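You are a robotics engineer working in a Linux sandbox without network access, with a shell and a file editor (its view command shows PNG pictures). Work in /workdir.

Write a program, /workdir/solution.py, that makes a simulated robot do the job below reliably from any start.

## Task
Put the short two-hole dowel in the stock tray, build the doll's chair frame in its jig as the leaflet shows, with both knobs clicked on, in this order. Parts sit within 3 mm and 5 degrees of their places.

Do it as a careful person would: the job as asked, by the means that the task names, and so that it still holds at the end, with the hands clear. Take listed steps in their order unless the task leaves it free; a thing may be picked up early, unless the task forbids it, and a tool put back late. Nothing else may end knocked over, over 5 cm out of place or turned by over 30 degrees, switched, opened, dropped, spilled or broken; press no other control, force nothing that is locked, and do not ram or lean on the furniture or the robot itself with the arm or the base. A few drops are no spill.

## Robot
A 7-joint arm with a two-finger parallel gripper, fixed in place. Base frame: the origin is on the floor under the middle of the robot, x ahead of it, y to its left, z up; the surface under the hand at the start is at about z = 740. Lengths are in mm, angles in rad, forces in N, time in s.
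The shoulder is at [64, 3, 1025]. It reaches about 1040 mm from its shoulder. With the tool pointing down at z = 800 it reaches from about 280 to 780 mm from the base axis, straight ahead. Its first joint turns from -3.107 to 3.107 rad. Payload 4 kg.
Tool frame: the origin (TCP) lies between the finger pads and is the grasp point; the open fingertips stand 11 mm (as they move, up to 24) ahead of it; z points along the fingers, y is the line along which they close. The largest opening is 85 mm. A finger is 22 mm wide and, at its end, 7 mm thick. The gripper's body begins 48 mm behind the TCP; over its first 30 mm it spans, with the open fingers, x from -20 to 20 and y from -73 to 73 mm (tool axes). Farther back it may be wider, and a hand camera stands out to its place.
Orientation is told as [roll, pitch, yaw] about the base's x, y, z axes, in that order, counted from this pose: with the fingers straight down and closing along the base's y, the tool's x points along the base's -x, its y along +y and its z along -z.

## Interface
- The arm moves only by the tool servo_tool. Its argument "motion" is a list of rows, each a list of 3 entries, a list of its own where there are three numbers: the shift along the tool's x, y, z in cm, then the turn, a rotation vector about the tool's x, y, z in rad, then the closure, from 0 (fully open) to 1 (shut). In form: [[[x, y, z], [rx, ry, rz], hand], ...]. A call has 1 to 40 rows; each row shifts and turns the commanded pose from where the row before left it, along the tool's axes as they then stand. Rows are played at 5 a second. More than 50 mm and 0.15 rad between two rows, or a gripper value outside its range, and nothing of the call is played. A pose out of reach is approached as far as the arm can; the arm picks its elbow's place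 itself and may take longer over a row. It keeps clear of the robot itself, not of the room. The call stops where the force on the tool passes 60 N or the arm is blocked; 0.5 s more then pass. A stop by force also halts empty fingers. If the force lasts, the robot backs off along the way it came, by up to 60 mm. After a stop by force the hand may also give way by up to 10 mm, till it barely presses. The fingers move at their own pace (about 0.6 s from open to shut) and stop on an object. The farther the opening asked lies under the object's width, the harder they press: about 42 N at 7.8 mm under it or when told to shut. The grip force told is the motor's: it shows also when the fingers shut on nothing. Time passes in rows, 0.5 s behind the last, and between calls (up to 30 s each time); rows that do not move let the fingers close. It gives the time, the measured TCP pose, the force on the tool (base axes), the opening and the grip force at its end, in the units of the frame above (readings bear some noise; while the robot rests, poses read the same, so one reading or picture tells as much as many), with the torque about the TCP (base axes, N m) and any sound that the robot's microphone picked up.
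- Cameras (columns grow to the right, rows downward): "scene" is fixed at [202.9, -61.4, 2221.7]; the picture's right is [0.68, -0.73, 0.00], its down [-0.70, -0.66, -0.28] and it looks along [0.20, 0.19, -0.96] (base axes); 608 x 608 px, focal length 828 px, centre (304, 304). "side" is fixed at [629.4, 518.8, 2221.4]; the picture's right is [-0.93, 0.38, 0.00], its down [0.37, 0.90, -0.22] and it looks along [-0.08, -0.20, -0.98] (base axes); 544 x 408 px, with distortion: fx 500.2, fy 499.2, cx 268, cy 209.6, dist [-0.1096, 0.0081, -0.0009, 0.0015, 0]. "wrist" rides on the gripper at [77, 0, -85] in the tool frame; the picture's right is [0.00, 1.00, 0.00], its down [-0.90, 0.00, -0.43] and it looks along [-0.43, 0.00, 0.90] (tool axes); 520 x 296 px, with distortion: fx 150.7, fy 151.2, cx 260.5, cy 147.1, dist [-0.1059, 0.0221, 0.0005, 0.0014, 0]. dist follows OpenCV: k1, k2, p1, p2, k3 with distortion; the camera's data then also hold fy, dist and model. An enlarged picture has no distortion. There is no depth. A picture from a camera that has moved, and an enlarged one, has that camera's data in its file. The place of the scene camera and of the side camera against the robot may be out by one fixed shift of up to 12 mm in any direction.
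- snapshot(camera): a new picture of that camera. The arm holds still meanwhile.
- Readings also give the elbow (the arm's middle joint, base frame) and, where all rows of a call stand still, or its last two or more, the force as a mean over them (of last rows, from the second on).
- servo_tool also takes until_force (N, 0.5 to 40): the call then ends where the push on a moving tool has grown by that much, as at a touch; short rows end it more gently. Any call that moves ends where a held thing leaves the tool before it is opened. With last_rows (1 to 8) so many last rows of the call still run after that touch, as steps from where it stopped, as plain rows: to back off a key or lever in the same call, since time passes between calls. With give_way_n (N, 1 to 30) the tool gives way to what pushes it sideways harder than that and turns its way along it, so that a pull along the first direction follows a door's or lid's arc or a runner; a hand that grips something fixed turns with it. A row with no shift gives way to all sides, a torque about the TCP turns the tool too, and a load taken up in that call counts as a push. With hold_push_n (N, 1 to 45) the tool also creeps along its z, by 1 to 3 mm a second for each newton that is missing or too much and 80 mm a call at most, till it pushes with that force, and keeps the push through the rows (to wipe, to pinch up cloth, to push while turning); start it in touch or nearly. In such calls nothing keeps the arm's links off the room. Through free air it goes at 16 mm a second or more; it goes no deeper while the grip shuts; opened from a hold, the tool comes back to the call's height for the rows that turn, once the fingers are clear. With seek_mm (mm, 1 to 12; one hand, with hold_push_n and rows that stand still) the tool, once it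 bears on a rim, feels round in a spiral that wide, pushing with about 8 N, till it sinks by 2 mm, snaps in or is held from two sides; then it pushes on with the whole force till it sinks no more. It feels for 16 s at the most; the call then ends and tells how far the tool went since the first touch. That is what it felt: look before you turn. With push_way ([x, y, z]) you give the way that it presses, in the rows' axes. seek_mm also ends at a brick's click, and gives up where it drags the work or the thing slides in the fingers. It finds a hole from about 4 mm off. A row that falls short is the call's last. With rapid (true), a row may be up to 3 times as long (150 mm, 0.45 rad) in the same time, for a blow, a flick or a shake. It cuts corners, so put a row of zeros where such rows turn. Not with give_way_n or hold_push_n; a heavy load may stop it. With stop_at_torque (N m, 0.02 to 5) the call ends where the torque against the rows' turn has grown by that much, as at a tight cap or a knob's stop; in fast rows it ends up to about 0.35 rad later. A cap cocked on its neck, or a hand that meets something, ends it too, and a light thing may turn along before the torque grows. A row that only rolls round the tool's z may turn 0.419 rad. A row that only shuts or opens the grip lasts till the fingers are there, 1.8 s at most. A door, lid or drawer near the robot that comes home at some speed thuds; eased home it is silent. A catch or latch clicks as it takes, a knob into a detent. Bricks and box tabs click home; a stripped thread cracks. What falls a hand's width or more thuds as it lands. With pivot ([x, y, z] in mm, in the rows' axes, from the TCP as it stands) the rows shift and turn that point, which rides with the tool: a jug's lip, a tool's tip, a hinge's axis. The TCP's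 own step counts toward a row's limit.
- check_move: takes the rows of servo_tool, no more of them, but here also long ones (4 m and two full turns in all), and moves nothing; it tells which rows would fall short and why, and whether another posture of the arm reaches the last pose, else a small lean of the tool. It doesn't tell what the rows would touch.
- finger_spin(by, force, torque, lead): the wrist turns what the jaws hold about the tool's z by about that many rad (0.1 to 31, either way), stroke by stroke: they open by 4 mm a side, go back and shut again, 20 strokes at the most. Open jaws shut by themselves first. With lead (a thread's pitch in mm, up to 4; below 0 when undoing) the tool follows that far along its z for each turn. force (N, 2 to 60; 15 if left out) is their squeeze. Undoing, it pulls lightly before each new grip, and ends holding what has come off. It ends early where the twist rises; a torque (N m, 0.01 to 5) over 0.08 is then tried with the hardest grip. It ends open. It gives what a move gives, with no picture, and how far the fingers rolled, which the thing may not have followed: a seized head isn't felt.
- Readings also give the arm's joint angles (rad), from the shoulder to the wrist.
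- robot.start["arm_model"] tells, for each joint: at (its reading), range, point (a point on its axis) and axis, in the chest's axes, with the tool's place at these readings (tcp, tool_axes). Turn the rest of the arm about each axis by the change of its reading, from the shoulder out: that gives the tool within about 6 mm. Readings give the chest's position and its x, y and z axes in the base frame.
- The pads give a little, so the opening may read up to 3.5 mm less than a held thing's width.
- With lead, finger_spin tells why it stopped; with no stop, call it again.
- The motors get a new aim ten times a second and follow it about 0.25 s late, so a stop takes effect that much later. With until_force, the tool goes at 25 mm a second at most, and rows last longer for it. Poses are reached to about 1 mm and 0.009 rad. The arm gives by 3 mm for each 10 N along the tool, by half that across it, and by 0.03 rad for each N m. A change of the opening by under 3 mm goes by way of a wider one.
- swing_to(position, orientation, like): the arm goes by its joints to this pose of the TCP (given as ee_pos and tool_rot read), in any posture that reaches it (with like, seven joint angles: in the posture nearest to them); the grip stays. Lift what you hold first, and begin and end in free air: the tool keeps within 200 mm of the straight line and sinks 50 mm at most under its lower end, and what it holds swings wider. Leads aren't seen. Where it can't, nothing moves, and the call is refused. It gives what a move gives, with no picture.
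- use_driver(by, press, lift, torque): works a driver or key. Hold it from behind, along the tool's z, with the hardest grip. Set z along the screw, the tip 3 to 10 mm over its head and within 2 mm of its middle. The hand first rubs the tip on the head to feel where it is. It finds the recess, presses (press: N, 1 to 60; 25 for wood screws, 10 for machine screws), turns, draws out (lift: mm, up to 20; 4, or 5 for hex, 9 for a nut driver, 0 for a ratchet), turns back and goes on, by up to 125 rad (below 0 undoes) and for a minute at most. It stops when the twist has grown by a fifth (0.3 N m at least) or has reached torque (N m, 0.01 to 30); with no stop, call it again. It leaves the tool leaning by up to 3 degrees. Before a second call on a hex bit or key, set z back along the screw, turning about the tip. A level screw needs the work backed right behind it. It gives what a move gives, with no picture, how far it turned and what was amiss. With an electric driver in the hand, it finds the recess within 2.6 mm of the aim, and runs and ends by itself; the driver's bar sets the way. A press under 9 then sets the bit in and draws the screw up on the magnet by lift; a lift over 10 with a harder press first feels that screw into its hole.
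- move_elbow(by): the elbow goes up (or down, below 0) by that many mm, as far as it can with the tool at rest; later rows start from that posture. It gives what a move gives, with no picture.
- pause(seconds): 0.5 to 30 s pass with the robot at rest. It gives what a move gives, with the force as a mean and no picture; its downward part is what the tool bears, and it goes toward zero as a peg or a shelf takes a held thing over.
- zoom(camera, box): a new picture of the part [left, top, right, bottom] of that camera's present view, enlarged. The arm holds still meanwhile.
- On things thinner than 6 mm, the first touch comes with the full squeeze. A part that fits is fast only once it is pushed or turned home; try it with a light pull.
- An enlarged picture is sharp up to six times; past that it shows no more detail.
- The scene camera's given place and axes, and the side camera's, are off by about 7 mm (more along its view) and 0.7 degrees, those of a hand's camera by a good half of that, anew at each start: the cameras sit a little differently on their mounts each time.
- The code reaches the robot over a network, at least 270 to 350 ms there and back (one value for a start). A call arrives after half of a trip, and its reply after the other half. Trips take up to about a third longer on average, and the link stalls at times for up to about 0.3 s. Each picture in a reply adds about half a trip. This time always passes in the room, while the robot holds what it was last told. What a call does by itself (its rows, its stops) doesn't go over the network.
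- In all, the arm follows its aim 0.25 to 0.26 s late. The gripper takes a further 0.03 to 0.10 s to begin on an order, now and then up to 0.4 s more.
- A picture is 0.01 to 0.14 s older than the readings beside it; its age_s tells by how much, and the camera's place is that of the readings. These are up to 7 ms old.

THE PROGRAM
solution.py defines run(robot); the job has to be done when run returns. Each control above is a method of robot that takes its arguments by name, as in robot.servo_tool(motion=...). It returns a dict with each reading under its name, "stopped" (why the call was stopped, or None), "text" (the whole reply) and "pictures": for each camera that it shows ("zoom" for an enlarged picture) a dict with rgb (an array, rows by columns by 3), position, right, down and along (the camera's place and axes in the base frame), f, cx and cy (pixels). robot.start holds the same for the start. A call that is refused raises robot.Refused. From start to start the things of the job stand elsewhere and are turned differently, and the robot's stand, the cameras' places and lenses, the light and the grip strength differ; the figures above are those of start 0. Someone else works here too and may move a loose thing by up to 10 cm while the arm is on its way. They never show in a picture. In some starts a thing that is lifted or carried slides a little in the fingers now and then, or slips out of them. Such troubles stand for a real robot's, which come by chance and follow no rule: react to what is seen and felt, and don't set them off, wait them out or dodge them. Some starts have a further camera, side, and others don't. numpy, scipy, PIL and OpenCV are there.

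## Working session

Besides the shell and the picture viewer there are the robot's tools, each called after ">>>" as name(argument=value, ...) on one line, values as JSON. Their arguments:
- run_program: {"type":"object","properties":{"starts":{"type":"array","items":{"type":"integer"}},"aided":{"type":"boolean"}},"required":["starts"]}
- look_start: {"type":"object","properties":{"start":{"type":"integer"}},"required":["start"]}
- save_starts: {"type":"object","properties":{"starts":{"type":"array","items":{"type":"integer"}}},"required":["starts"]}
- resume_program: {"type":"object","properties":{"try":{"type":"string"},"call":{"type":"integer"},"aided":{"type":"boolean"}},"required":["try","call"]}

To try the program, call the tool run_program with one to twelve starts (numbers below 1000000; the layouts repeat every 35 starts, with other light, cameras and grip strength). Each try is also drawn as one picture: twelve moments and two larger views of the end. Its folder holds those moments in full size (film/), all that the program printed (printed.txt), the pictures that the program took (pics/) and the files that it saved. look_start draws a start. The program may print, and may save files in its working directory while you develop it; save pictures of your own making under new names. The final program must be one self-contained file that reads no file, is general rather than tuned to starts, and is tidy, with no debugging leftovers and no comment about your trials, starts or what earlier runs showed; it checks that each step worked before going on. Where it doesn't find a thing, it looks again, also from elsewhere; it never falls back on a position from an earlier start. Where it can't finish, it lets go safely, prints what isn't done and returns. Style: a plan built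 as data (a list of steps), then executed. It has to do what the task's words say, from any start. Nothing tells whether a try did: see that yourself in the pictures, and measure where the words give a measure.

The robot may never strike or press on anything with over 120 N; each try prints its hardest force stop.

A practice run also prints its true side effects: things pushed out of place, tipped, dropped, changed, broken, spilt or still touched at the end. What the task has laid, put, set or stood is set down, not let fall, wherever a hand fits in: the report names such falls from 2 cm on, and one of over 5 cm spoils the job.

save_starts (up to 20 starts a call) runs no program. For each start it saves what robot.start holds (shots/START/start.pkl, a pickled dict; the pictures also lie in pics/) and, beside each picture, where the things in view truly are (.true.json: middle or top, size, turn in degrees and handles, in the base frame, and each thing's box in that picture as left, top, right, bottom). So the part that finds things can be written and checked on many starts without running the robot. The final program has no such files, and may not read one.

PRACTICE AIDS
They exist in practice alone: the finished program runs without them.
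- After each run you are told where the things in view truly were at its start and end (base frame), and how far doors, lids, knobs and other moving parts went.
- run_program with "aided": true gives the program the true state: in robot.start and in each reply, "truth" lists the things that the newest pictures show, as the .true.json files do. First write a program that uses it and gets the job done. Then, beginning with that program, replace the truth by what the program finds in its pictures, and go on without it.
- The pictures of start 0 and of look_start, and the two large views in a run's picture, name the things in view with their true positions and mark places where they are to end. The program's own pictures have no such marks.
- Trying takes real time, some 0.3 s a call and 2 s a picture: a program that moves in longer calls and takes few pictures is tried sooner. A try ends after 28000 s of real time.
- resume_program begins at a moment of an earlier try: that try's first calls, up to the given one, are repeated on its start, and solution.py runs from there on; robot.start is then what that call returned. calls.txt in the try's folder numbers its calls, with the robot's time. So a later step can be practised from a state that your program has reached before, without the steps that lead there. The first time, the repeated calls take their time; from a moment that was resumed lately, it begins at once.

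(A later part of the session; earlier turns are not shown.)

>>> run_program(starts=[254,221,222,223,224,225,226,227,228,229,230,231])

```text
start 254: the program ran to its end; ended at 592 s after 233 calls; force stops 0; side effects: none; picture: runs/031_start254/film.png
truly, at the start (base frame, mm): short two-hole dowel middle [554.0, -8.0, 753.0], turned -47.0 degrees; stock tray inside top [350.0, 320.0, 745.0], turned 128.0 degrees; knobbed rod middle [700.0, 130.0, 758.0], turned 45.0 degrees; four-hole rail middle [662.0, 96.0, 765.0], turned -45.0 degrees; frame bead middle [204.0, 452.0, 751.0], turned -52.0 degrees; frame bead middle [438.0, 629.0, 751.0], turned 126.0 degrees; corded sleeve middle [592.0, 394.0, 774.0], turned -120.0 degrees; knobbed rod middle [736.0, 166.0, 758.0], turned 45.0 degrees; four-hole rail middle [770.0, 204.0, 765.0], turned -45.0 degrees; frame bead middle [197.0, 635.0, 751.0], turned -146.0 degrees; frame bead middle [514.0, 605.0, 751.0], turned -167.0 degrees; corded sleeve middle [534.0, 469.0, 774.0], turned 153.0 degrees; end knob middle [259.0, 537.0, 752.0], turned -43.0 degrees; end knob middle [554.0, 571.0, 752.0], turned -44.0 degrees; stock tray middle [350.0, 320.0, 755.0], turned 128.0 degrees
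truly, at the end (base frame, mm): short two-hole dowel middle [348.0, 318.0, 758.0], turned -52.0 degrees; stock tray inside top [350.0, 320.0, 745.0], turned 128.0 degrees; knobbed rod middle [469.0, 451.0, 847.0], turned 90.0 degrees; four-hole rail middle [662.0, 96.0, 765.0], turned -45.0 degrees; frame bead middle [204.0, 452.0, 751.0], turned -52.0 degrees; frame bead middle [438.0, 629.0, 751.0], turned 126.0 degrees; corded sleeve middle [592.0, 394.0, 774.0], turned -120.0 degrees; knobbed rod middle [593.0, 327.0, 847.0], turned 68.0 degrees; four-hole rail middle [531.0, 388.0, 785.0], turned -45.0 degrees; frame bead middle [593.0, 326.0, 808.0], turned 144.0 degrees; frame bead middle [514.0, 605.0, 751.0], turned -167.0 degrees; corded sleeve middle [534.0, 469.0, 774.0], turned 153.0 degrees; end knob middle [259.0, 537.0, 752.0], turned -43.0 degrees; end knob middle [554.0, 571.0, 752.0], turned -44.0 degrees; stock tray middle [350.0, 320.0, 755.0], turned 128.0 degrees; chair frame leaflet middle [720.0, 579.0, 873.0], turned -45.0 degrees
thread the second orange bead on: there is no clear way to go
thread the second orange bead on: there is no clear way to go
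thread the second orange bead on: there is no clear way to go
thread the second orange bead on: there is no clear way to go
thread the second orange bead on: there is no clear way to go
thread the second orange bead on: there is no clear way to go
thread the second orange bead on: there is no clear way to go
thread the second orange bead on: there is no clear way to go
thread the second orange bead on: there is no clear way to go
thread the second orange bead on: there is no clear way to go
Stopped: all attempts to thread the second orange bead on failed. Not done: thread the second orange bead on; thread the first sleeve on; thread the second sleeve on; thread the first green bead on; thread the second green bead on; thread the upper rail on by its inner holes; click the first knob on; click the second knob on.
t 591.9 calls 233 pics 64

start 221: the program ran to its end; ended at 1077 s after 440 calls; force stops 0; side effects: none; picture: runs/031_start221/film.png
truly, at the start (base frame, mm): short two-hole dowel middle [602.0, -32.0, 753.0], turned 135.0 degrees; stock tray inside top [491.0, 244.0, 745.0], turned 126.0 degrees; knobbed rod middle [781.0, 46.0, 758.0], turned 32.0 degrees; four-hole rail middle [737.0, 21.0, 765.0], turned -58.0 degrees; frame bead middle [238.0, 573.0, 751.0], turned -49.0 degrees; frame bead middle [416.0, 546.0, 751.0], turned 163.0 degrees; corded sleeve middle [260.0, 381.0, 774.0], turned -88.0 degrees; knobbed rod middle [824.0, 73.0, 758.0], turned 32.0 degrees; four-hole rail middle [887.0, 157.0, 753.0], turned -46.0 degrees; frame bead middle [441.0, 473.0, 751.0], turned 85.0 degrees; frame bead middle [303.0, 342.0, 751.0], turned -43.0 degrees; corded sleeve middle [589.0, 472.0, 774.0], turned -133.0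 degrees; end knob middle [510.0, 539.0, 752.0], turned -56.0 degrees; end knob middle [364.0, 600.0, 752.0], turned -178.0 degrees; long dowel rest middle [778.0, 47.0, 748.0], turned -58.0 degrees
truly, at the end (base frame, mm): short two-hole dowel middle [491.0, 246.0, 758.0], turned 125.0 degrees; stock tray inside top [491.0, 244.0, 745.0], turned 126.0 degrees; knobbed rod middle [539.0, 381.0, 847.0], turned 67.0 degrees; four-hole rail middle [601.0, 318.0, 785.0], turned -45.0 degrees; frame bead middle [663.0, 256.0, 808.0], turned 170.0 degrees; frame bead middle [663.0, 256.0, 898.0], turned 112.0 degrees; corded sleeve middle [539.0, 381.0, 853.0], turned -147.0 degrees; knobbed rod middle [663.0, 256.0, 847.0], turned 45.0 degrees; four-hole rail middle [601.0, 319.0, 922.0], turned -45.0 degrees; frame bead middle [539.0, 380.0, 808.0], turned 45.0 degrees; frame bead middle [539.0, 380.0, 898.0], turned -122.0 degrees; corded sleeve middle [664.0, 255.0, 853.0], turned -163.0 degrees; end knob middle [663.0, 256.0, 948.0], turned -105.0 degrees; end knob middle [539.0, 381.0, 948.0], turned 142.0 degrees; stock tray middle [491.0, 244.0, 755.0], turned 126.0 degrees; long dowel rest middle [777.0, 47.0, 748.0], turned -58.0 degrees
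thread the upper rail on by its inner holes: the rail had to be moved first
t 1076.3 calls 438 pics 107

start 222: the program ran to its end; ended at 1208 s after 467 calls; force stops 0; side effects: none; picture: runs/031_start222/film.png
truly, at the start (base frame, mm): short two-hole dowel middle [491.0, 67.0, 753.0], turned -45.0 degrees; stock tray inside top [332.0, 332.0, 745.0], turned -45.0 degrees; knobbed rod middle [697.0, 97.0, 758.0], turned 53.0 degrees; four-hole rail middle [664.0, 58.0, 765.0], turned -37.0 degrees; frame bead middle [221.0, 662.0, 751.0], turned 150.0 degrees; frame bead middle [304.0, 737.0, 751.0], turned 129.0 degrees; corded sleeve middle [421.0, 510.0, 774.0], turned 134.0 degrees; knobbed rod middle [728.0, 137.0, 758.0], turned 53.0 degrees; four-hole rail middle [845.0, 185.0, 753.0], turned -62.0 degrees; frame bead middle [369.0, 430.0, 751.0], turned -83.0 degrees; frame bead middle [471.0, 322.0, 751.0], turned -43.0 degrees; corded sleeve middle [339.0, 611.0, 774.0], turned -137.0 degrees; end knob middle [555.0, 538.0, 752.0], turned 34.0 degrees; end knob middle [350.0, 532.0, 752.0], turned -2.0 degrees; stock tray middle [332.0, 332.0, 755.0], turned -45.0 degrees
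truly, at the end (base frame, mm): short two-hole dowel middle [333.0, 333.0, 758.0], turned -45.0 degrees; stock tray inside top [332.0, 332.0, 745.0], turned -45.0 degrees; knobbed rod middle [468.0, 452.0, 847.0], turned 90.0 degrees; four-hole rail middle [530.0, 390.0, 785.0], turned 135.0 degrees; frame bead middle [592.0, 327.0, 808.0], turned 80.0 degrees; frame bead middle [592.0, 328.0, 898.0], turned 118.0 degrees; corded sleeve middle [468.0, 452.0, 853.0], turned 144.0 degrees; knobbed rod middle [592.0, 327.0, 847.0], turned -22.0 degrees; four-hole rail middle [530.0, 390.0, 922.0], turned 135.0 degrees; frame bead middle [468.0, 452.0, 808.0], turned -53.0 degrees; frame bead middle [468.0, 452.0, 898.0], turned -84.0 degrees; corded sleeve middle [592.0, 327.0, 853.0], turned -176.0 degrees; end knob middle [592.0, 327.0, 948.0], turned -16.0 degrees; end knob middle [468.0, 452.0, 948.0], turned -12.0 degrees; stock tray middle [332.0, 332.0, 755.0], turned -45.0 degrees; long dowel rest middle [693.0, 96.0, 748.0], turned -37.0 degrees
thread the upper rail on by its inner holes: the rail did not come between the fingers
thread the upper rail on by its inner holes: the rail had to be moved first
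t 1207.6 calls 457 pics 114

start 223: the program ran to its end; ended at 1084 s after 400 calls; force stops 0; side effects: none; picture: runs/031_start223/film.png
truly, at the start (base frame, mm): short two-hole dowel middle [273.0, -465.0, 753.0], turned -101.0 degrees; stock tray inside top [323.0, -37.0, 745.0], turned 95.0 degrees; knobbed rod middle [437.0, -403.0, 758.0], turned 0.0 degrees; four-hole rail middle [386.0, -400.0, 765.0], turned -90.0 degrees; frame bead middle [318.0, 212.0, 751.0], turned 41.0 degrees; frame bead middle [425.0, -112.0, 751.0], turned -20.0 degrees; corded sleeve middle [579.0, 148.0, 774.0], turned 28.0 degrees; knobbed rod middle [488.0, -403.0, 758.0], turned 0.0 degrees; four-hole rail middle [610.0, -460.0, 753.0], turned 102.0 degrees; frame bead middle [573.0, -29.0, 751.0], turned 85.0 degrees; frame bead middle [427.0, 154.0, 751.0], turned -163.0 degrees; corded sleeve middle [513.0, 329.0, 774.0], turned -154.0 degrees; end knob middle [369.0, 281.0, 752.0], turned 133.0 degrees; end knob middle [662.0, 145.0, 752.0], turned -36.0 degrees; long dowel rest middle [434.0, -400.0, 748.0], turned -90.0 degrees; stock tray middle [323.0, -37.0, 755.0], turned 95.0 degrees
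truly, at the end (base frame, mm): short two-hole dowel middle [323.0, -39.0, 758.0], turned -86.0 degrees; stock tray inside top [323.0, -37.0, 745.0], turned 95.0 degrees; knobbed rod middle [500.0, -12.0, 847.0], turned 66.0 degrees; four-hole rail middle [500.0, -101.0, 785.0], turned -90.0 degrees; frame bead middle [500.0, -188.0, 808.0], turned -78.0 degrees; frame bead middle [500.0, -12.0, 898.0], turned 10.0 degrees; corded sleeve middle [500.0, -188.0, 853.0], turned -11.0 degrees; knobbed rod middle [500.0, -188.0, 847.0], turned 65.0 degrees; four-hole rail middle [500.0, -100.0, 922.0], turned 90.0 degrees; frame bead middle [500.0, -13.0, 808.0], turned 125.0 degrees; frame bead middle [500.0, -188.0, 898.0], turned 117.0 degrees; corded sleeve middle [500.0, -13.0, 853.0], turned -176.0 degrees; end knob middle [500.0, -188.0, 948.0], turned 52.0 degrees; end knob middle [500.0, -12.0, 948.0], turned -86.0 degrees; stock tray middle [323.0, -37.0, 755.0], turned 95.0 degrees; long dowel rest middle [434.0, -400.0, 748.0], turned -90.0 degrees
t 1082.9 calls 400 pics 101

start 224: the program ran to its end; ended at 1115 s after 428 calls; force stops 0; side effects: none; picture: runs/031_start224/film.png
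truly, at the start (base frame, mm): short two-hole dowel middle [292.0, -384.0, 765.0], turned -87.0 degrees; stock tray inside top [320.0, 0.0, 745.0], turned -90.0 degrees; knobbed rod middle [399.0, -381.0, 758.0], turned 3.0 degrees; four-hole rail middle [348.0, -381.0, 765.0], turned -87.0 degrees; frame bead middle [587.0, -133.0, 751.0], turned 17.0 degrees; frame bead middle [423.0, 155.0, 751.0], turned 118.0 degrees; corded sleeve middle [419.0, -171.0, 774.0], turned -73.0 degrees; knobbed rod middle [450.0, -378.0, 758.0], turned 3.0 degrees; four-hole rail middle [501.0, -373.0, 765.0], turned -87.0 degrees; frame bead middle [492.0, 129.0, 751.0], turned 38.0 degrees; frame bead middle [428.0, -20.0, 751.0], turned -173.0 degrees; corded sleeve middle [544.0, 228.0, 774.0], turned -108.0 degrees; end knob middle [414.0, -72.0, 752.0], turned -172.0 degrees; end knob middle [659.0, 160.0, 752.0], turned 178.0 degrees; chair frame leaflet middle [763.0, -154.0, 873.0], turned -88.0 degrees; long dowel rest middle [397.0, -378.0, 748.0], turned -87.0 degrees
truly, at the end (base frame, mm): short two-hole dowel middle [320.0, 0.0, 758.0], turned -90.0 degrees; stock tray inside top [320.0, 0.0, 745.0], turned -90.0 degrees; knobbed rod middle [500.0, -12.0, 847.0], turned 67.0 degrees; four-hole rail middle [500.0, -101.0, 922.0], turned -90.0 degrees; frame bead middle [500.0, -188.0, 808.0], turned 16.0 degrees; frame bead middle [500.0, -188.0, 898.0], turned 159.0 degrees; corded sleeve middle [500.0, -12.0, 853.0], turned -63.0 degrees; knobbed rod middle [500.0, -188.0, 847.0], turned 67.0 degrees; four-hole rail middle [500.0, -100.0, 785.0], turned -90.0 degrees; frame bead middle [500.0, -12.0, 808.0], turned 9.0 degrees; frame bead middle [500.0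, -12.0, 898.0], turned 177.0 degrees; corded sleeve middle [500.0, -188.0, 853.0], turned -168.0 degrees; end knob middle [500.0, -12.0, 948.0], turned -171.0 degrees; end knob middle [500.0, -188.0, 948.0], turned 108.0 degrees; stock tray middle [320.0, 0.0, 755.0], turned -90.0 degrees; long dowel rest middle [396.0, -378.0, 748.0], turned -87.0 degrees
thread the first green bead on: the green bead did not come between the fingers
t 1113.9 calls 426 pics 108

start 225: the program ran to its end; ended at 1195 s after 483 calls; force stops 0; side effects: none; picture: runs/031_start225/film.png
truly, at the start (base frame, mm): short two-hole dowel middle [573.0, -26.0, 765.0], turned -54.0 degrees; stock tray inside top [284.0, 341.0, 745.0], turned -35.0 degrees; knobbed rod middle [661.0, 34.0, 758.0], turned 36.0 degrees; four-hole rail middle [619.0, 7.0, 765.0], turned -54.0 degrees; frame bead middle [279.0, 616.0, 751.0], turned -36.0 degrees; frame bead middle [157.0, 623.0, 751.0], turned -67.0 degrees; corded sleeve middle [538.0, 418.0, 774.0], turned -6.0 degrees; knobbed rod middle [703.0, 64.0, 758.0], turned 36.0 degrees; four-hole rail middle [742.0, 96.0, 765.0], turned -54.0 degrees; frame bead middle [305.0, 539.0, 751.0], turned -129.0 degrees; frame bead middle [384.0, 502.0, 751.0], turned -121.0 degrees; corded sleeve middle [463.0, 538.0, 774.0], turned 52.0 degrees; end knob middle [562.0, 352.0, 752.0], turned 78.0 degrees; end knob middle [384.0, 624.0, 752.0], turned -17.0 degrees; long dowel rest middle [658.0, 35.0, 748.0], turned -54.0 degrees
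truly, at the end (base frame, mm): short two-hole dowel middle [284.0, 341.0, 758.0], turned -35.0 degrees; stock tray inside top [284.0, 341.0, 745.0], turned -35.0 degrees; knobbed rod middle [432.0, 416.0, 847.0], turned 2.0 degrees; four-hole rail middle [495.0, 354.0, 922.0], turned -45.0 degrees; frame bead middle [557.0, 292.0, 808.0], turned -85.0 degrees; frame bead middle [557.0, 292.0, 898.0], turned -117.0 degrees; corded sleeve middle [432.0, 416.0, 853.0], turned -15.0 degrees; knobbed rod middle [557.0, 292.0, 847.0], turned 90.0 degrees; four-hole rail middle [495.0, 354.0, 785.0], turned -45.0 degrees; frame bead middle [432.0, 416.0, 808.0], turned -159.0 degrees; frame bead middle [433.0, 416.0, 898.0], turned -121.0 degrees; corded sleeve middle [557.0, 291.0, 853.0], turned 23.0 degrees; end knob middle [431.0, 418.0, 954.0], turned 50.0 degrees; end knob middle [557.0, 292.0, 948.0], turned -86.0 degrees; stock tray middle [284.0, 341.0, 755.0], turned -35.0 degrees; chair frame leaflet middle [628.0, 604.0, 873.0], turned -47.0 degrees
click the second knob on: the knob had to be moved first
click the second knob on: the knob did not go in
click the second knob on: there is no clear way to go
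click the second knob on: there is no clear way to go
click the second knob on: there is no clear way to go
click the second knob on: there is no clear way to go
click the second knob on: there is no clear way to go
click the second knob on: there is no clear way to go
click the second knob on: there is no clear way to go
click the second knob on: there is no clear way to go
Stopped: all attempts to click the second knob on failed. Not done: click the second knob on.
t 1194.9 calls 471 pics 113

start 226: the program ran to its end; ended at 89 s after 36 calls; force stops 0; side effects: none; picture: runs/031_start226/film.png
truly, at the start (base frame, mm): short two-hole dowel middle [314.0, -522.0, 753.0], turned 89.0 degrees; stock tray inside top [329.0, -124.0, 745.0], turned 98.0 degrees; knobbed rod middle [472.0, -477.0, 758.0], turned 8.0 degrees; four-hole rail middle [446.0, -187.0, 753.0], turned 91.0 degrees; frame bead middle [386.0, 147.0, 751.0], turned -115.0 degrees; frame bead middle [608.0, -70.0, 751.0], turned -23.0 degrees; corded sleeve middle [424.0, 79.0, 774.0], turned -31.0 degrees; knobbed rod middle [522.0, -470.0, 758.0], turned 8.0 degrees; four-hole rail middle [611.0, -362.0, 753.0], turned -101.0 degrees; frame bead middle [562.0, 53.0, 751.0], turned 75.0 degrees; frame bead middle [274.0, 229.0, 751.0], turned -131.0 degrees; corded sleeve middle [428.0, 5.0, 774.0], turned -143.0 degrees; end knob middle [633.0, -159.0, 752.0], turned -55.0 degrees; end knob middle [568.0, 121.0, 752.0], turned -40.0 degrees; long dowel rest middle [469.0, -475.0, 748.0], turned -82.0 degrees; stock tray middle [329.0, -124.0, 755.0], turned 98.0 degrees
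truly, at the end (base frame, mm): short two-hole dowel middle [314.0, -522.0, 753.0], turned 89.0 degrees; stock tray inside top [329.0, -124.0, 745.0], turned 98.0 degrees; knobbed rod middle [472.0, -477.0, 758.0], turned 8.0 degrees; four-hole rail middle [446.0, -187.0, 753.0], turned 91.0 degrees; frame bead middle [386.0, 147.0, 751.0], turned -115.0 degrees; frame bead middle [608.0, -70.0, 751.0], turned -23.0 degrees; corded sleeve middle [424.0, 79.0, 774.0], turned -31.0 degrees; knobbed rod middle [522.0, -470.0, 758.0], turned 8.0 degrees; four-hole rail middle [611.0, -362.0, 753.0], turned -101.0 degrees; frame bead middle [562.0, 53.0, 751.0], turned 75.0 degrees; frame bead middle [274.0, 229.0, 751.0], turned -131.0 degrees; corded sleeve middle [428.0, 5.0, 774.0], turned -143.0 degrees; end knob middle [633.0, -159.0, 752.0], turned -55.0 degrees; end knob middle [568.0, 121.0, 752.0], turned -40.0 degrees; long dowel rest middle [469.0, -475.0, 748.0], turned -82.0 degrees; stock tray middle [329.0, -124.0, 755.0], turned 98.0 degrees
Stopped: the jig is not clear enough in the pictures to calibrate the camera on. Not done: put the two-hole dowel in the stock tray; stand the first rod in the jig; stand the second rod in the jig; thread the lower rail on by its inner holes; thread the first orange bead on; thread the second orange bead on; thread the first sleeve on; thread the second sleeve on; thread the first green bead on; thread the second green bead on; thread the upper rail on by its inner holes; click the first knob on; click the second knob on.
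t 88.2 calls 36 pics 11

start 227: the program ran to its end; ended at 1060 s after 412 calls; force stops 0; side effects: none; picture: runs/031_start227/film.png
truly, at the start (base frame, mm): short two-hole dowel middle [564.0, 8.0, 765.0], turned -66.0 degrees; stock tray inside top [332.0, 262.0, 745.0], turned -45.0 degrees; knobbed rod middle [663.0, 49.0, 758.0], turned 23.0 degrees; four-hole rail middle [615.0, 31.0, 765.0], turned -66.0 degrees; frame bead middle [376.0, 523.0, 751.0], turned 51.0 degrees; frame bead middle [120.0, 512.0, 751.0], turned 107.0 degrees; corded sleeve middle [402.0, 465.0, 774.0], turned -82.0 degrees; knobbed rod middle [710.0, 69.0, 758.0], turned 23.0 degrees; four-hole rail middle [755.0, 92.0, 765.0], turned -66.0 degrees; frame bead middle [360.0, 577.0, 751.0], turned -156.0 degrees; frame bead middle [420.0, 294.0, 751.0], turned 138.0 degrees; corded sleeve middle [555.0, 446.0, 774.0], turned -48.0 degrees; end knob middle [452.0, 550.0, 752.0], turned -116.0 degrees; end knob middle [161.0, 594.0, 752.0], turned -179.0 degrees; stock tray middle [332.0, 262.0, 755.0], turned -45.0 degrees
truly, at the end (base frame, mm): short two-hole dowel middle [334.0, 261.0, 758.0], turned -45.0 degrees; stock tray inside top [332.0, 262.0, 745.0], turned -45.0 degrees; knobbed rod middle [468.0, 381.0, 847.0], turned 90.0 degrees; four-hole rail middle [530.0, 318.0, 922.0], turned -45.0 degrees; frame bead middle [592.0, 256.0, 808.0], turned 10.0 degrees; frame bead middle [592.0, 256.0, 898.0], turned 27.0 degrees; corded sleeve middle [592.0, 256.0, 853.0], turned -92.0 degrees; knobbed rod middle [592.0, 256.0, 847.0], turned 67.0 degrees; four-hole rail middle [530.0, 318.0, 785.0], turned -45.0 degrees; frame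 bead middle [467.0, 381.0, 808.0], turned 164.0 degrees; frame bead middle [467.0, 381.0, 898.0], turned -172.0 degrees; corded sleeve middle [467.0, 381.0, 853.0], turned -48.0 degrees; end knob middle [592.0, 256.0, 948.0], turned -177.0 degrees; end knob middle [468.0, 381.0, 948.0], turned 125.0 degrees; stock tray middle [332.0, 262.0, 755.0], turned -45.0 degrees; long dowel rest middle [660.0, 50.0, 748.0], turned -66.0 degrees
t 1059.4 calls 411 pics 104

start 228: the program ran to its end; ended at 1101 s after 402 calls; force stops 0; side effects: none; picture: runs/031_start228/film.png
truly, at the start (base frame, mm): short two-hole dowel middle [291.0, -432.0, 753.0], turned -91.0 degrees; stock tray inside top [320.0, 0.0, 745.0], turned -90.0 degrees; knobbed rod middle [442.0, -379.0, 758.0], turned -8.0 degrees; four-hole rail middle [392.0, -369.0, 765.0], turned -98.0 degrees; frame bead middle [606.0, -98.0, 751.0], turned 45.0 degrees; frame bead middle [500.0, 340.0, 751.0], turned -97.0 degrees; corded sleeve middle [623.0, -201.0, 774.0], turned -178.0 degrees; knobbed rod middle [493.0, -386.0, 758.0], turned -8.0 degrees; four-hole rail middle [544.0, -390.0, 765.0], turned -98.0 degrees; frame bead middle [567.0, 179.0, 751.0], turned 50.0 degrees; frame bead middle [395.0, -183.0, 751.0], turned -15.0 degrees; corded sleeve middle [335.0, 330.0, 774.0], turned 57.0 degrees; end knob middle [458.0, 112.0, 752.0], turned -17.0 degrees; end knob middle [600.0, 228.0, 752.0], turned 87.0 degrees; stock tray middle [320.0, 0.0, 755.0], turned -90.0 degrees
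truly, at the end (base frame, mm): short two-hole dowel middle [321.0, 0.0, 758.0], turned -90.0 degrees; stock tray inside top [320.0, 0.0, 745.0], turned -90.0 degrees; knobbed rod middle [500.0, -12.0, 847.0], turned 63.0 degrees; four-hole rail middle [500.0, -100.0, 785.0], turned -90.0 degrees; frame bead middle [500.0, -188.0, 808.0], turned 35.0 degrees; frame bead middle [500.0, -189.0, 898.0], turned -137.0 degrees; corded sleeve middle [500.0, -188.0, 853.0], turned 159.0 degrees; knobbed rod middle [500.0, -188.0, 847.0], turned 24.0 degrees; four-hole rail middle [500.0, -100.0, 922.0], turned -90.0 degrees; frame bead middle [500.0, -12.0, 808.0], turned 23.0 degrees; frame bead middle [500.0, -12.0, 898.0], turned 25.0 degrees; corded sleeve middle [501.0, -12.0, 853.0], turned 7.0 degrees; end knob middle [500.0, -12.0, 948.0], turned -19.0 degrees; end knob middle [500.0, -188.0, 948.0], turned 57.0 degrees; stock tray middle [320.0, 0.0, 755.0], turned -90.0 degrees; long dowel rest middle [440.0, -376.0, 748.0], turned -98.0 degrees
t 1099.8 calls 401 pics 101

start 229: the program ran to its end; ended at 1027 s after 404 calls; force stops 0; side effects: none; picture: runs/031_start229/film.png
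truly, at the start (base frame, mm): short two-hole dowel middle [481.0, -104.0, 765.0], turned -93.0 degrees; stock tray inside top [370.0, 300.0, 745.0], turned -90.0 degrees; knobbed rod middle [588.0, -111.0, 758.0], turned -3.0 degrees; four-hole rail middle [537.0, -106.0, 765.0], turned -93.0 degrees; frame bead middle [631.0, 160.0, 751.0], turned 151.0 degrees; frame bead middle [557.0, 624.0, 751.0], turned -105.0 degrees; corded sleeve middle [631.0, 213.0, 774.0], turned 121.0 degrees; knobbed rod middle [639.0, -113.0, 758.0], turned -3.0 degrees; four-hole rail middle [772.0, -164.0, 753.0], turned 48.0 degrees; frame bead middle [465.0, 204.0, 751.0], turned 29.0 degrees; frame bead middle [641.0, 416.0, 751.0], turned 128.0 degrees; corded sleeve middle [455.0, 430.0, 774.0], turned -158.0 degrees; end knob middle [482.0, 514.0, 752.0], turned 53.0 degrees; end knob middle [477.0, 351.0, 752.0], turned -99.0 degrees; long dowel rest middle [585.0, -108.0, 748.0], turned -93.0 degrees; stock tray middle [370.0, 300.0, 755.0], turned -90.0 degrees
truly, at the end (base frame, mm): short two-hole dowel middle [370.0, 299.0, 758.0], turned -90.0 degrees; stock tray inside top [370.0, 300.0, 745.0], turned -90.0 degrees; knobbed rod middle [550.0, 288.0, 847.0], turned -23.0 degrees; four-hole rail middle [550.0, 200.0, 785.0], turned 90.0 degrees; frame bead middle [550.0, 112.0, 808.0], turned 141.0 degrees; frame bead middle [550.0, 287.0, 898.0], turned -85.0 degrees; corded sleeve middle [549.0, 112.0, 853.0], turned 121.0 degrees; knobbed rod middle [550.0, 112.0, 847.0], turned -47.0 degrees; four-hole rail middle [550.0, 199.0, 922.0], turned 90.0 degrees; frame bead middle [550.0, 288.0, 808.0], turned -31.0 degrees; frame bead middle [550.0, 112.0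, 898.0], turned 78.0 degrees; corded sleeve middle [550.0, 287.0, 853.0], turned -178.0 degrees; end knob middle [550.0, 112.0, 948.0], turned -27.0 degrees; end knob middle [550.0, 288.0, 948.0], turned -99.0 degrees; stock tray middle [370.0, 300.0, 755.0], turned -90.0 degrees; chair frame leaflet middle [795.0, 228.0, 873.0], turned -87.0 degrees
t 1026.7 calls 404 pics 102

start 230: the program ran to its end; ended at 1160 s after 441 calls; force stops 0; side effects: none; picture: runs/031_start230/film.png
truly, at the start (base frame, mm): short two-hole dowel middle [339.0, -215.0, 763.0], turned 86.0 degrees; stock tray inside top [349.0, 118.0, 745.0], turned 90.0 degrees; knobbed rod middle [451.0, -369.0, 758.0], turned -6.0 degrees; four-hole rail middle [423.0, -79.0, 753.0], turned -91.0 degrees; frame bead middle [594.0, 14.0, 751.0], turned 6.0 degrees; frame bead middle [558.0, 185.0, 751.0], turned 150.0 degrees; corded sleeve middle [545.0, 238.0, 774.0], turned -49.0 degrees; knobbed rod middle [501.0, -373.0, 758.0], turned -6.0 degrees; four-hole rail middle [581.0, -338.0, 762.0], turned -109.0 degrees; frame bead middle [305.0, 344.0, 751.0], turned 123.0 degrees; frame bead middle [489.0, 228.0, 751.0], turned -6.0 degrees; corded sleeve middle [547.0, 297.0, 774.0], turned -159.0 degrees; end knob middle [437.0, 121.0, 752.0], turned 171.0 degrees; end knob middle [596.0, 349.0, 752.0], turned 97.0 degrees; stock tray middle [349.0, 118.0, 755.0], turned 90.0 degrees; chair frame leaflet middle [778.0, 30.0, 873.0], turned -99.0 degrees
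truly, at the end (base frame, mm): short two-hole dowel middle [348.0, 118.0, 758.0], turned -90.0 degrees; stock tray inside top [349.0, 118.0, 745.0], turned 90.0 degrees; knobbed rod middle [500.0, 38.0, 847.0], turned -68.0 degrees; four-hole rail middle [500.0, -51.0, 922.0], turned -90.0 degrees; frame bead middle [500.0, -139.0, 808.0], turned -24.0 degrees; frame bead middle [500.0, -139.0, 898.0], turned 111.0 degrees; corded sleeve middle [501.0, -138.0, 853.0], turned -89.0 degrees; knobbed rod middle [500.0, -138.0, 847.0], turned -113.0 degrees; four-hole rail middle [500.0, -50.0, 785.0], turned 90.0 degrees; frame bead middle [500.0, 38.0, 808.0], turned -146.0 degrees; frame bead middle [500.0, 37.0, 898.0], turned -36.0 degrees; corded sleeve middle [499.0, 38.0, 853.0], turned -179.0 degrees; end knob middle [500.0, 38.0, 948.0], turned 162.0 degrees; end knob middle [500.0, -138.0, 948.0], turned -23.0 degrees; stock tray middle [349.0, 118.0, 755.0], turned 90.0 degrees; long dowel rest middle [445.0, -366.0, 748.0], turned -93.0 degrees
stand the first rod in the jig: the rod has swung in the fingers
t 1159.8 calls 440 pics 111

start 231: the program ran to its end; ended at 1044 s after 402 calls; force stops 0; side effects: none; picture: runs/031_start231/film.png
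truly, at the start (base frame, mm): short two-hole dowel middle [635.0, -171.0, 753.0], turned 148.0 degrees; stock tray inside top [383.0, 176.0, 745.0], turned -48.0 degrees; knobbed rod middle [700.0, -11.0, 758.0], turned 45.0 degrees; four-hole rail middle [662.0, -45.0, 765.0], turned -45.0 degrees; frame bead middle [278.0, 379.0, 751.0], turned -7.0 degrees; frame bead middle [354.0, 357.0, 751.0], turned 176.0 degrees; corded sleeve middle [383.0, 409.0, 774.0], turned -162.0 degrees; knobbed rod middle [736.0, 25.0, 758.0], turned 45.0 degrees; four-hole rail middle [764.0, 148.0, 753.0], turned 153.0 degrees; frame bead middle [244.0, 446.0, 751.0], turned -91.0 degrees; frame bead middle [573.0, 337.0, 751.0], turned -46.0 degrees; corded sleeve middle [610.0, 298.0, 774.0], turned -21.0 degrees; end knob middle [518.0, 161.0, 752.0], turned -30.0 degrees; end knob middle [200.0, 373.0, 752.0], turned -35.0 degrees; long dowel rest middle [696.0, -11.0, 748.0], turned -45.0 degrees
truly, at the end (base frame, mm): short two-hole dowel middle [383.0, 176.0, 758.0], turned 132.0 degrees; stock tray inside top [383.0, 176.0, 745.0], turned -48.0 degrees; knobbed rod middle [468.0, 310.0, 847.0], turned 90.0 degrees; four-hole rail middle [530.0, 247.0, 785.0], turned 135.0 degrees; frame bead middle [468.0, 310.0, 808.0], turned -27.0 degrees; frame bead middle [468.0, 310.0, 898.0], turned -174.0 degrees; corded sleeve middle [468.0, 311.0, 853.0], turned -162.0 degrees; knobbed rod middle [593.0, 185.0, 847.0], turned 67.0 degrees; four-hole rail middle [531.0, 248.0, 922.0], turned 135.0 degrees; frame bead middle [592.0, 185.0, 808.0], turned -122.0 degrees; frame bead middle [593.0, 185.0, 898.0], turned -46.0 degrees; corded sleeve middle [592.0, 186.0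, 853.0], turned -30.0 degrees; end knob middle [468.0, 310.0, 948.0], turned -10.0 degrees; end knob middle [593.0, 185.0, 948.0], turned -45.0 degrees; stock tray middle [383.0, 176.0, 755.0], turned -48.0 degrees; long dowel rest middle [696.0, -11.0, 748.0], turned -45.0 degrees
t 1043.0 calls 402 pics 101
```

```bash
cd /workdir; cat /tmp/ghost.txt | grep -v "missing \[\].*ghosts \[\]"; wc -l /tmp/ghost.txt; n=$(grep -n "second orange" runs/031_start254/log.txt | head -1 | cut -d: -f1); sed -n "$((n-14)),$((n+40))p" runs/031_start254/log.txt | cut -c1-230
```

```text
20 /tmp/ghost.txt
 542.0 #219          . swing_to 0  [ 489.8  345.6 1042.4] F [-0.5 -0.1  0. ] w 33.7 0.0  
 542.0 #219        < travel  
 543.5 #220        . servo_tool 3  [ 489.8  345.7 1042.3] F [-0.  -0.1 -0.2] w 33.7 0.1  
 543.5 #220        > measure  <orange bead [592.5 326.6 807.9]> 0
 543.5 #221          . zoom rec 61
 543.5 #221        < measure Fit([593.  325.9 807.9] ax[ -0.  -0. 100.] sup 0.96 n47) 
 543.5 #221      < inspect Pose([593.  325.9 807.9] ax[ -0.  -0. 100.]) 
 543.5 #221      > see_tips  thread the first orange bead on Pose([593.  325.9 807.9] ax[ -0.  -0. 100.])
 543.5 #222        . zoom rec 62
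 543.5 #222        tip 0 0.73 89 [ 0.6 -0.3  0. ]
 543.5 #223        . zoom rec 63
 543.5 #223        tip 0 0.73 92 [-0.1  0.1  0. ]
 543.5 #223    < attempt  cpu 6
 543.5 #223  < carry_out  cpu 6
 543.5 #223  > carry_out  thread the second orange bead on
 543.5 #223    > attempt  thread the second orange bead on
 543.5 #223      > fetch  thread the second orange bead on
 543.5 #223        > picks  <orange bead [204.3 451.5 750.9]> fit [72] 179.0
 543.5 #223        < picks [Hold(lean -40 roll 0 p[ 4.5  0.  19.5] tilt 40 yroll -0 cost 8.0 q[1.4 1.1 0.  0.8 0.1 1.9 0.2])] cpu 4
 543.5 #223        > pick_up  [Hold(lean -40 roll 0 p[ 4.5  0.  19.5] tilt 40 yroll -0 cost 8.0 q[1.4 1.1 0.  0.8 0.1 1.9 0.2])] False
 543.5 #223          > take_hold  [Hold(lean -40 roll 0 p[ 4.5  0.  19.5] tilt 40 yroll -0 cost 8.0 q[1.4 1.1 0.  0.8 0.1 1.9 0.2])] False
 550.0 #224            . servo_tool 2  [ 489.8  345.7 1042.3] F [ 0.   0.4 -0.1] w 33.7 0.2  
 550.0 #224            > travel  [Hold(lean -40 roll 0 p[ 4.5  0.  19.5] tilt 40 yroll -0 cost 8.0 q[1.4 1.1 0.  0.8 0.1 1.9 0.2])]
 550.0 #224            ! travel there is no clear way to go
 550.0 #224          ! take_hold there is no clear way to go
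 550.0 #224        ! pick_up there is no clear way to go
 550.0 #224      ! fetch there is no clear way to go
 550.0 #224    ! attempt there is no clear way to go
 550.0 #224    > attempt  thread the second orange bead on
 550.0 #224      > fetch  thread the second orange bead on
 550.0 #224        > picks  <orange bead [204.3 451.5 750.9]> fit [72] 179.0
 550.0 #224        < picks [Hold(lean -40 roll 0 p[ 4.5  0.  19.5] tilt 40 yroll -0 cost 8.0 q[1.4 1.1 0.  0.8 0.1 1.9 0.2])] cpu 4
 550.0 #224        > pick_up  [Hold(lean -40 roll 0 p[ 4.5  0.  19.5] tilt 40 yroll -0 cost 8.0 q[1.4 1.1 0.  0.8 0.1 1.9 0.2])] False
 550.0 #224          > take_hold  [Hold(lean -40 roll 0 p[ 4.5  0.  19.5] tilt 40 yroll -0 cost 8.0 q[1.4 1.1 0.  0.8 0.1 1.9 0.2])] False
 554.9 #225            . servo_tool 2  [ 489.8  345.7 1042.3] F [ 0.1  0.2 -0.1] w 33.7 0.0  
 554.9 #225            > travel  [Hold(lean -40 roll 0 p[ 4.5  0.  19.5] tilt 40 yroll -0 cost 8.0 q[1.4 1.1 0.  0.8 0.1 1.9 0.2])]
 554.9 #225            ! travel there is no clear way to go
 554.9 #225          ! take_hold there is no clear way to go
 554.9 #225        ! pick_up there is no clear way to go
 554.9 #225      ! fetch there is no clear way to go
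 554.9 #225    ! attempt there is no clear way to go
 554.9 #225    > attempt  thread the second orange bead on
 554.9 #225      > fetch  thread the second orange bead on
 554.9 #225        > picks  <orange bead [204.3 451.5 750.9]> fit [72] 179.0
 554.9 #225        < picks [Hold(lean -40 roll 0 p[ 4.5  0.  19.5] tilt 40 yroll -0 cost 8.0 q[1.4 1.1 0.  0.8 0.1 1.9 0.2])] cpu 4
 554.9 #225        > pick_up  [Hold(lean -40 roll 0 p[ 4.5  0.  19.5] tilt 40 yroll -0 cost 8.0 q[1.4 1.1 0.  0.8 0.1 1.9 0.2])] False
 554.9 #225          > take_hold  [Hold(lean -40 roll 0 p[ 4.5  0.  19.5] tilt 40 yroll -0 cost 8.0 q[1.4 1.1 0.  0.8 0.1 1.9 0.2])] False
 559.7 #226            . servo_tool 2  [ 489.8  345.7 1042.3] F [-0.1  0.2 -0.2] w 33.7 0.2  
 559.7 #226            > travel  [Hold(lean -40 roll 0 p[ 4.5  0.  19.5] tilt 40 yroll -0 cost 8.0 q[1.4 1.1 0.  0.8 0.1 1.9 0.2])]
 559.7 #226            ! travel there is no clear way to go
 559.7 #226          ! take_hold there is no clear way to go
 559.7 #226        ! pick_up there is no clear way to go
 559.7 #226      ! fetch there is no clear way to go
 559.7 #226    ! attempt there is no clear way to go
 559.7 #226    > attempt  thread the second orange bead on
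```

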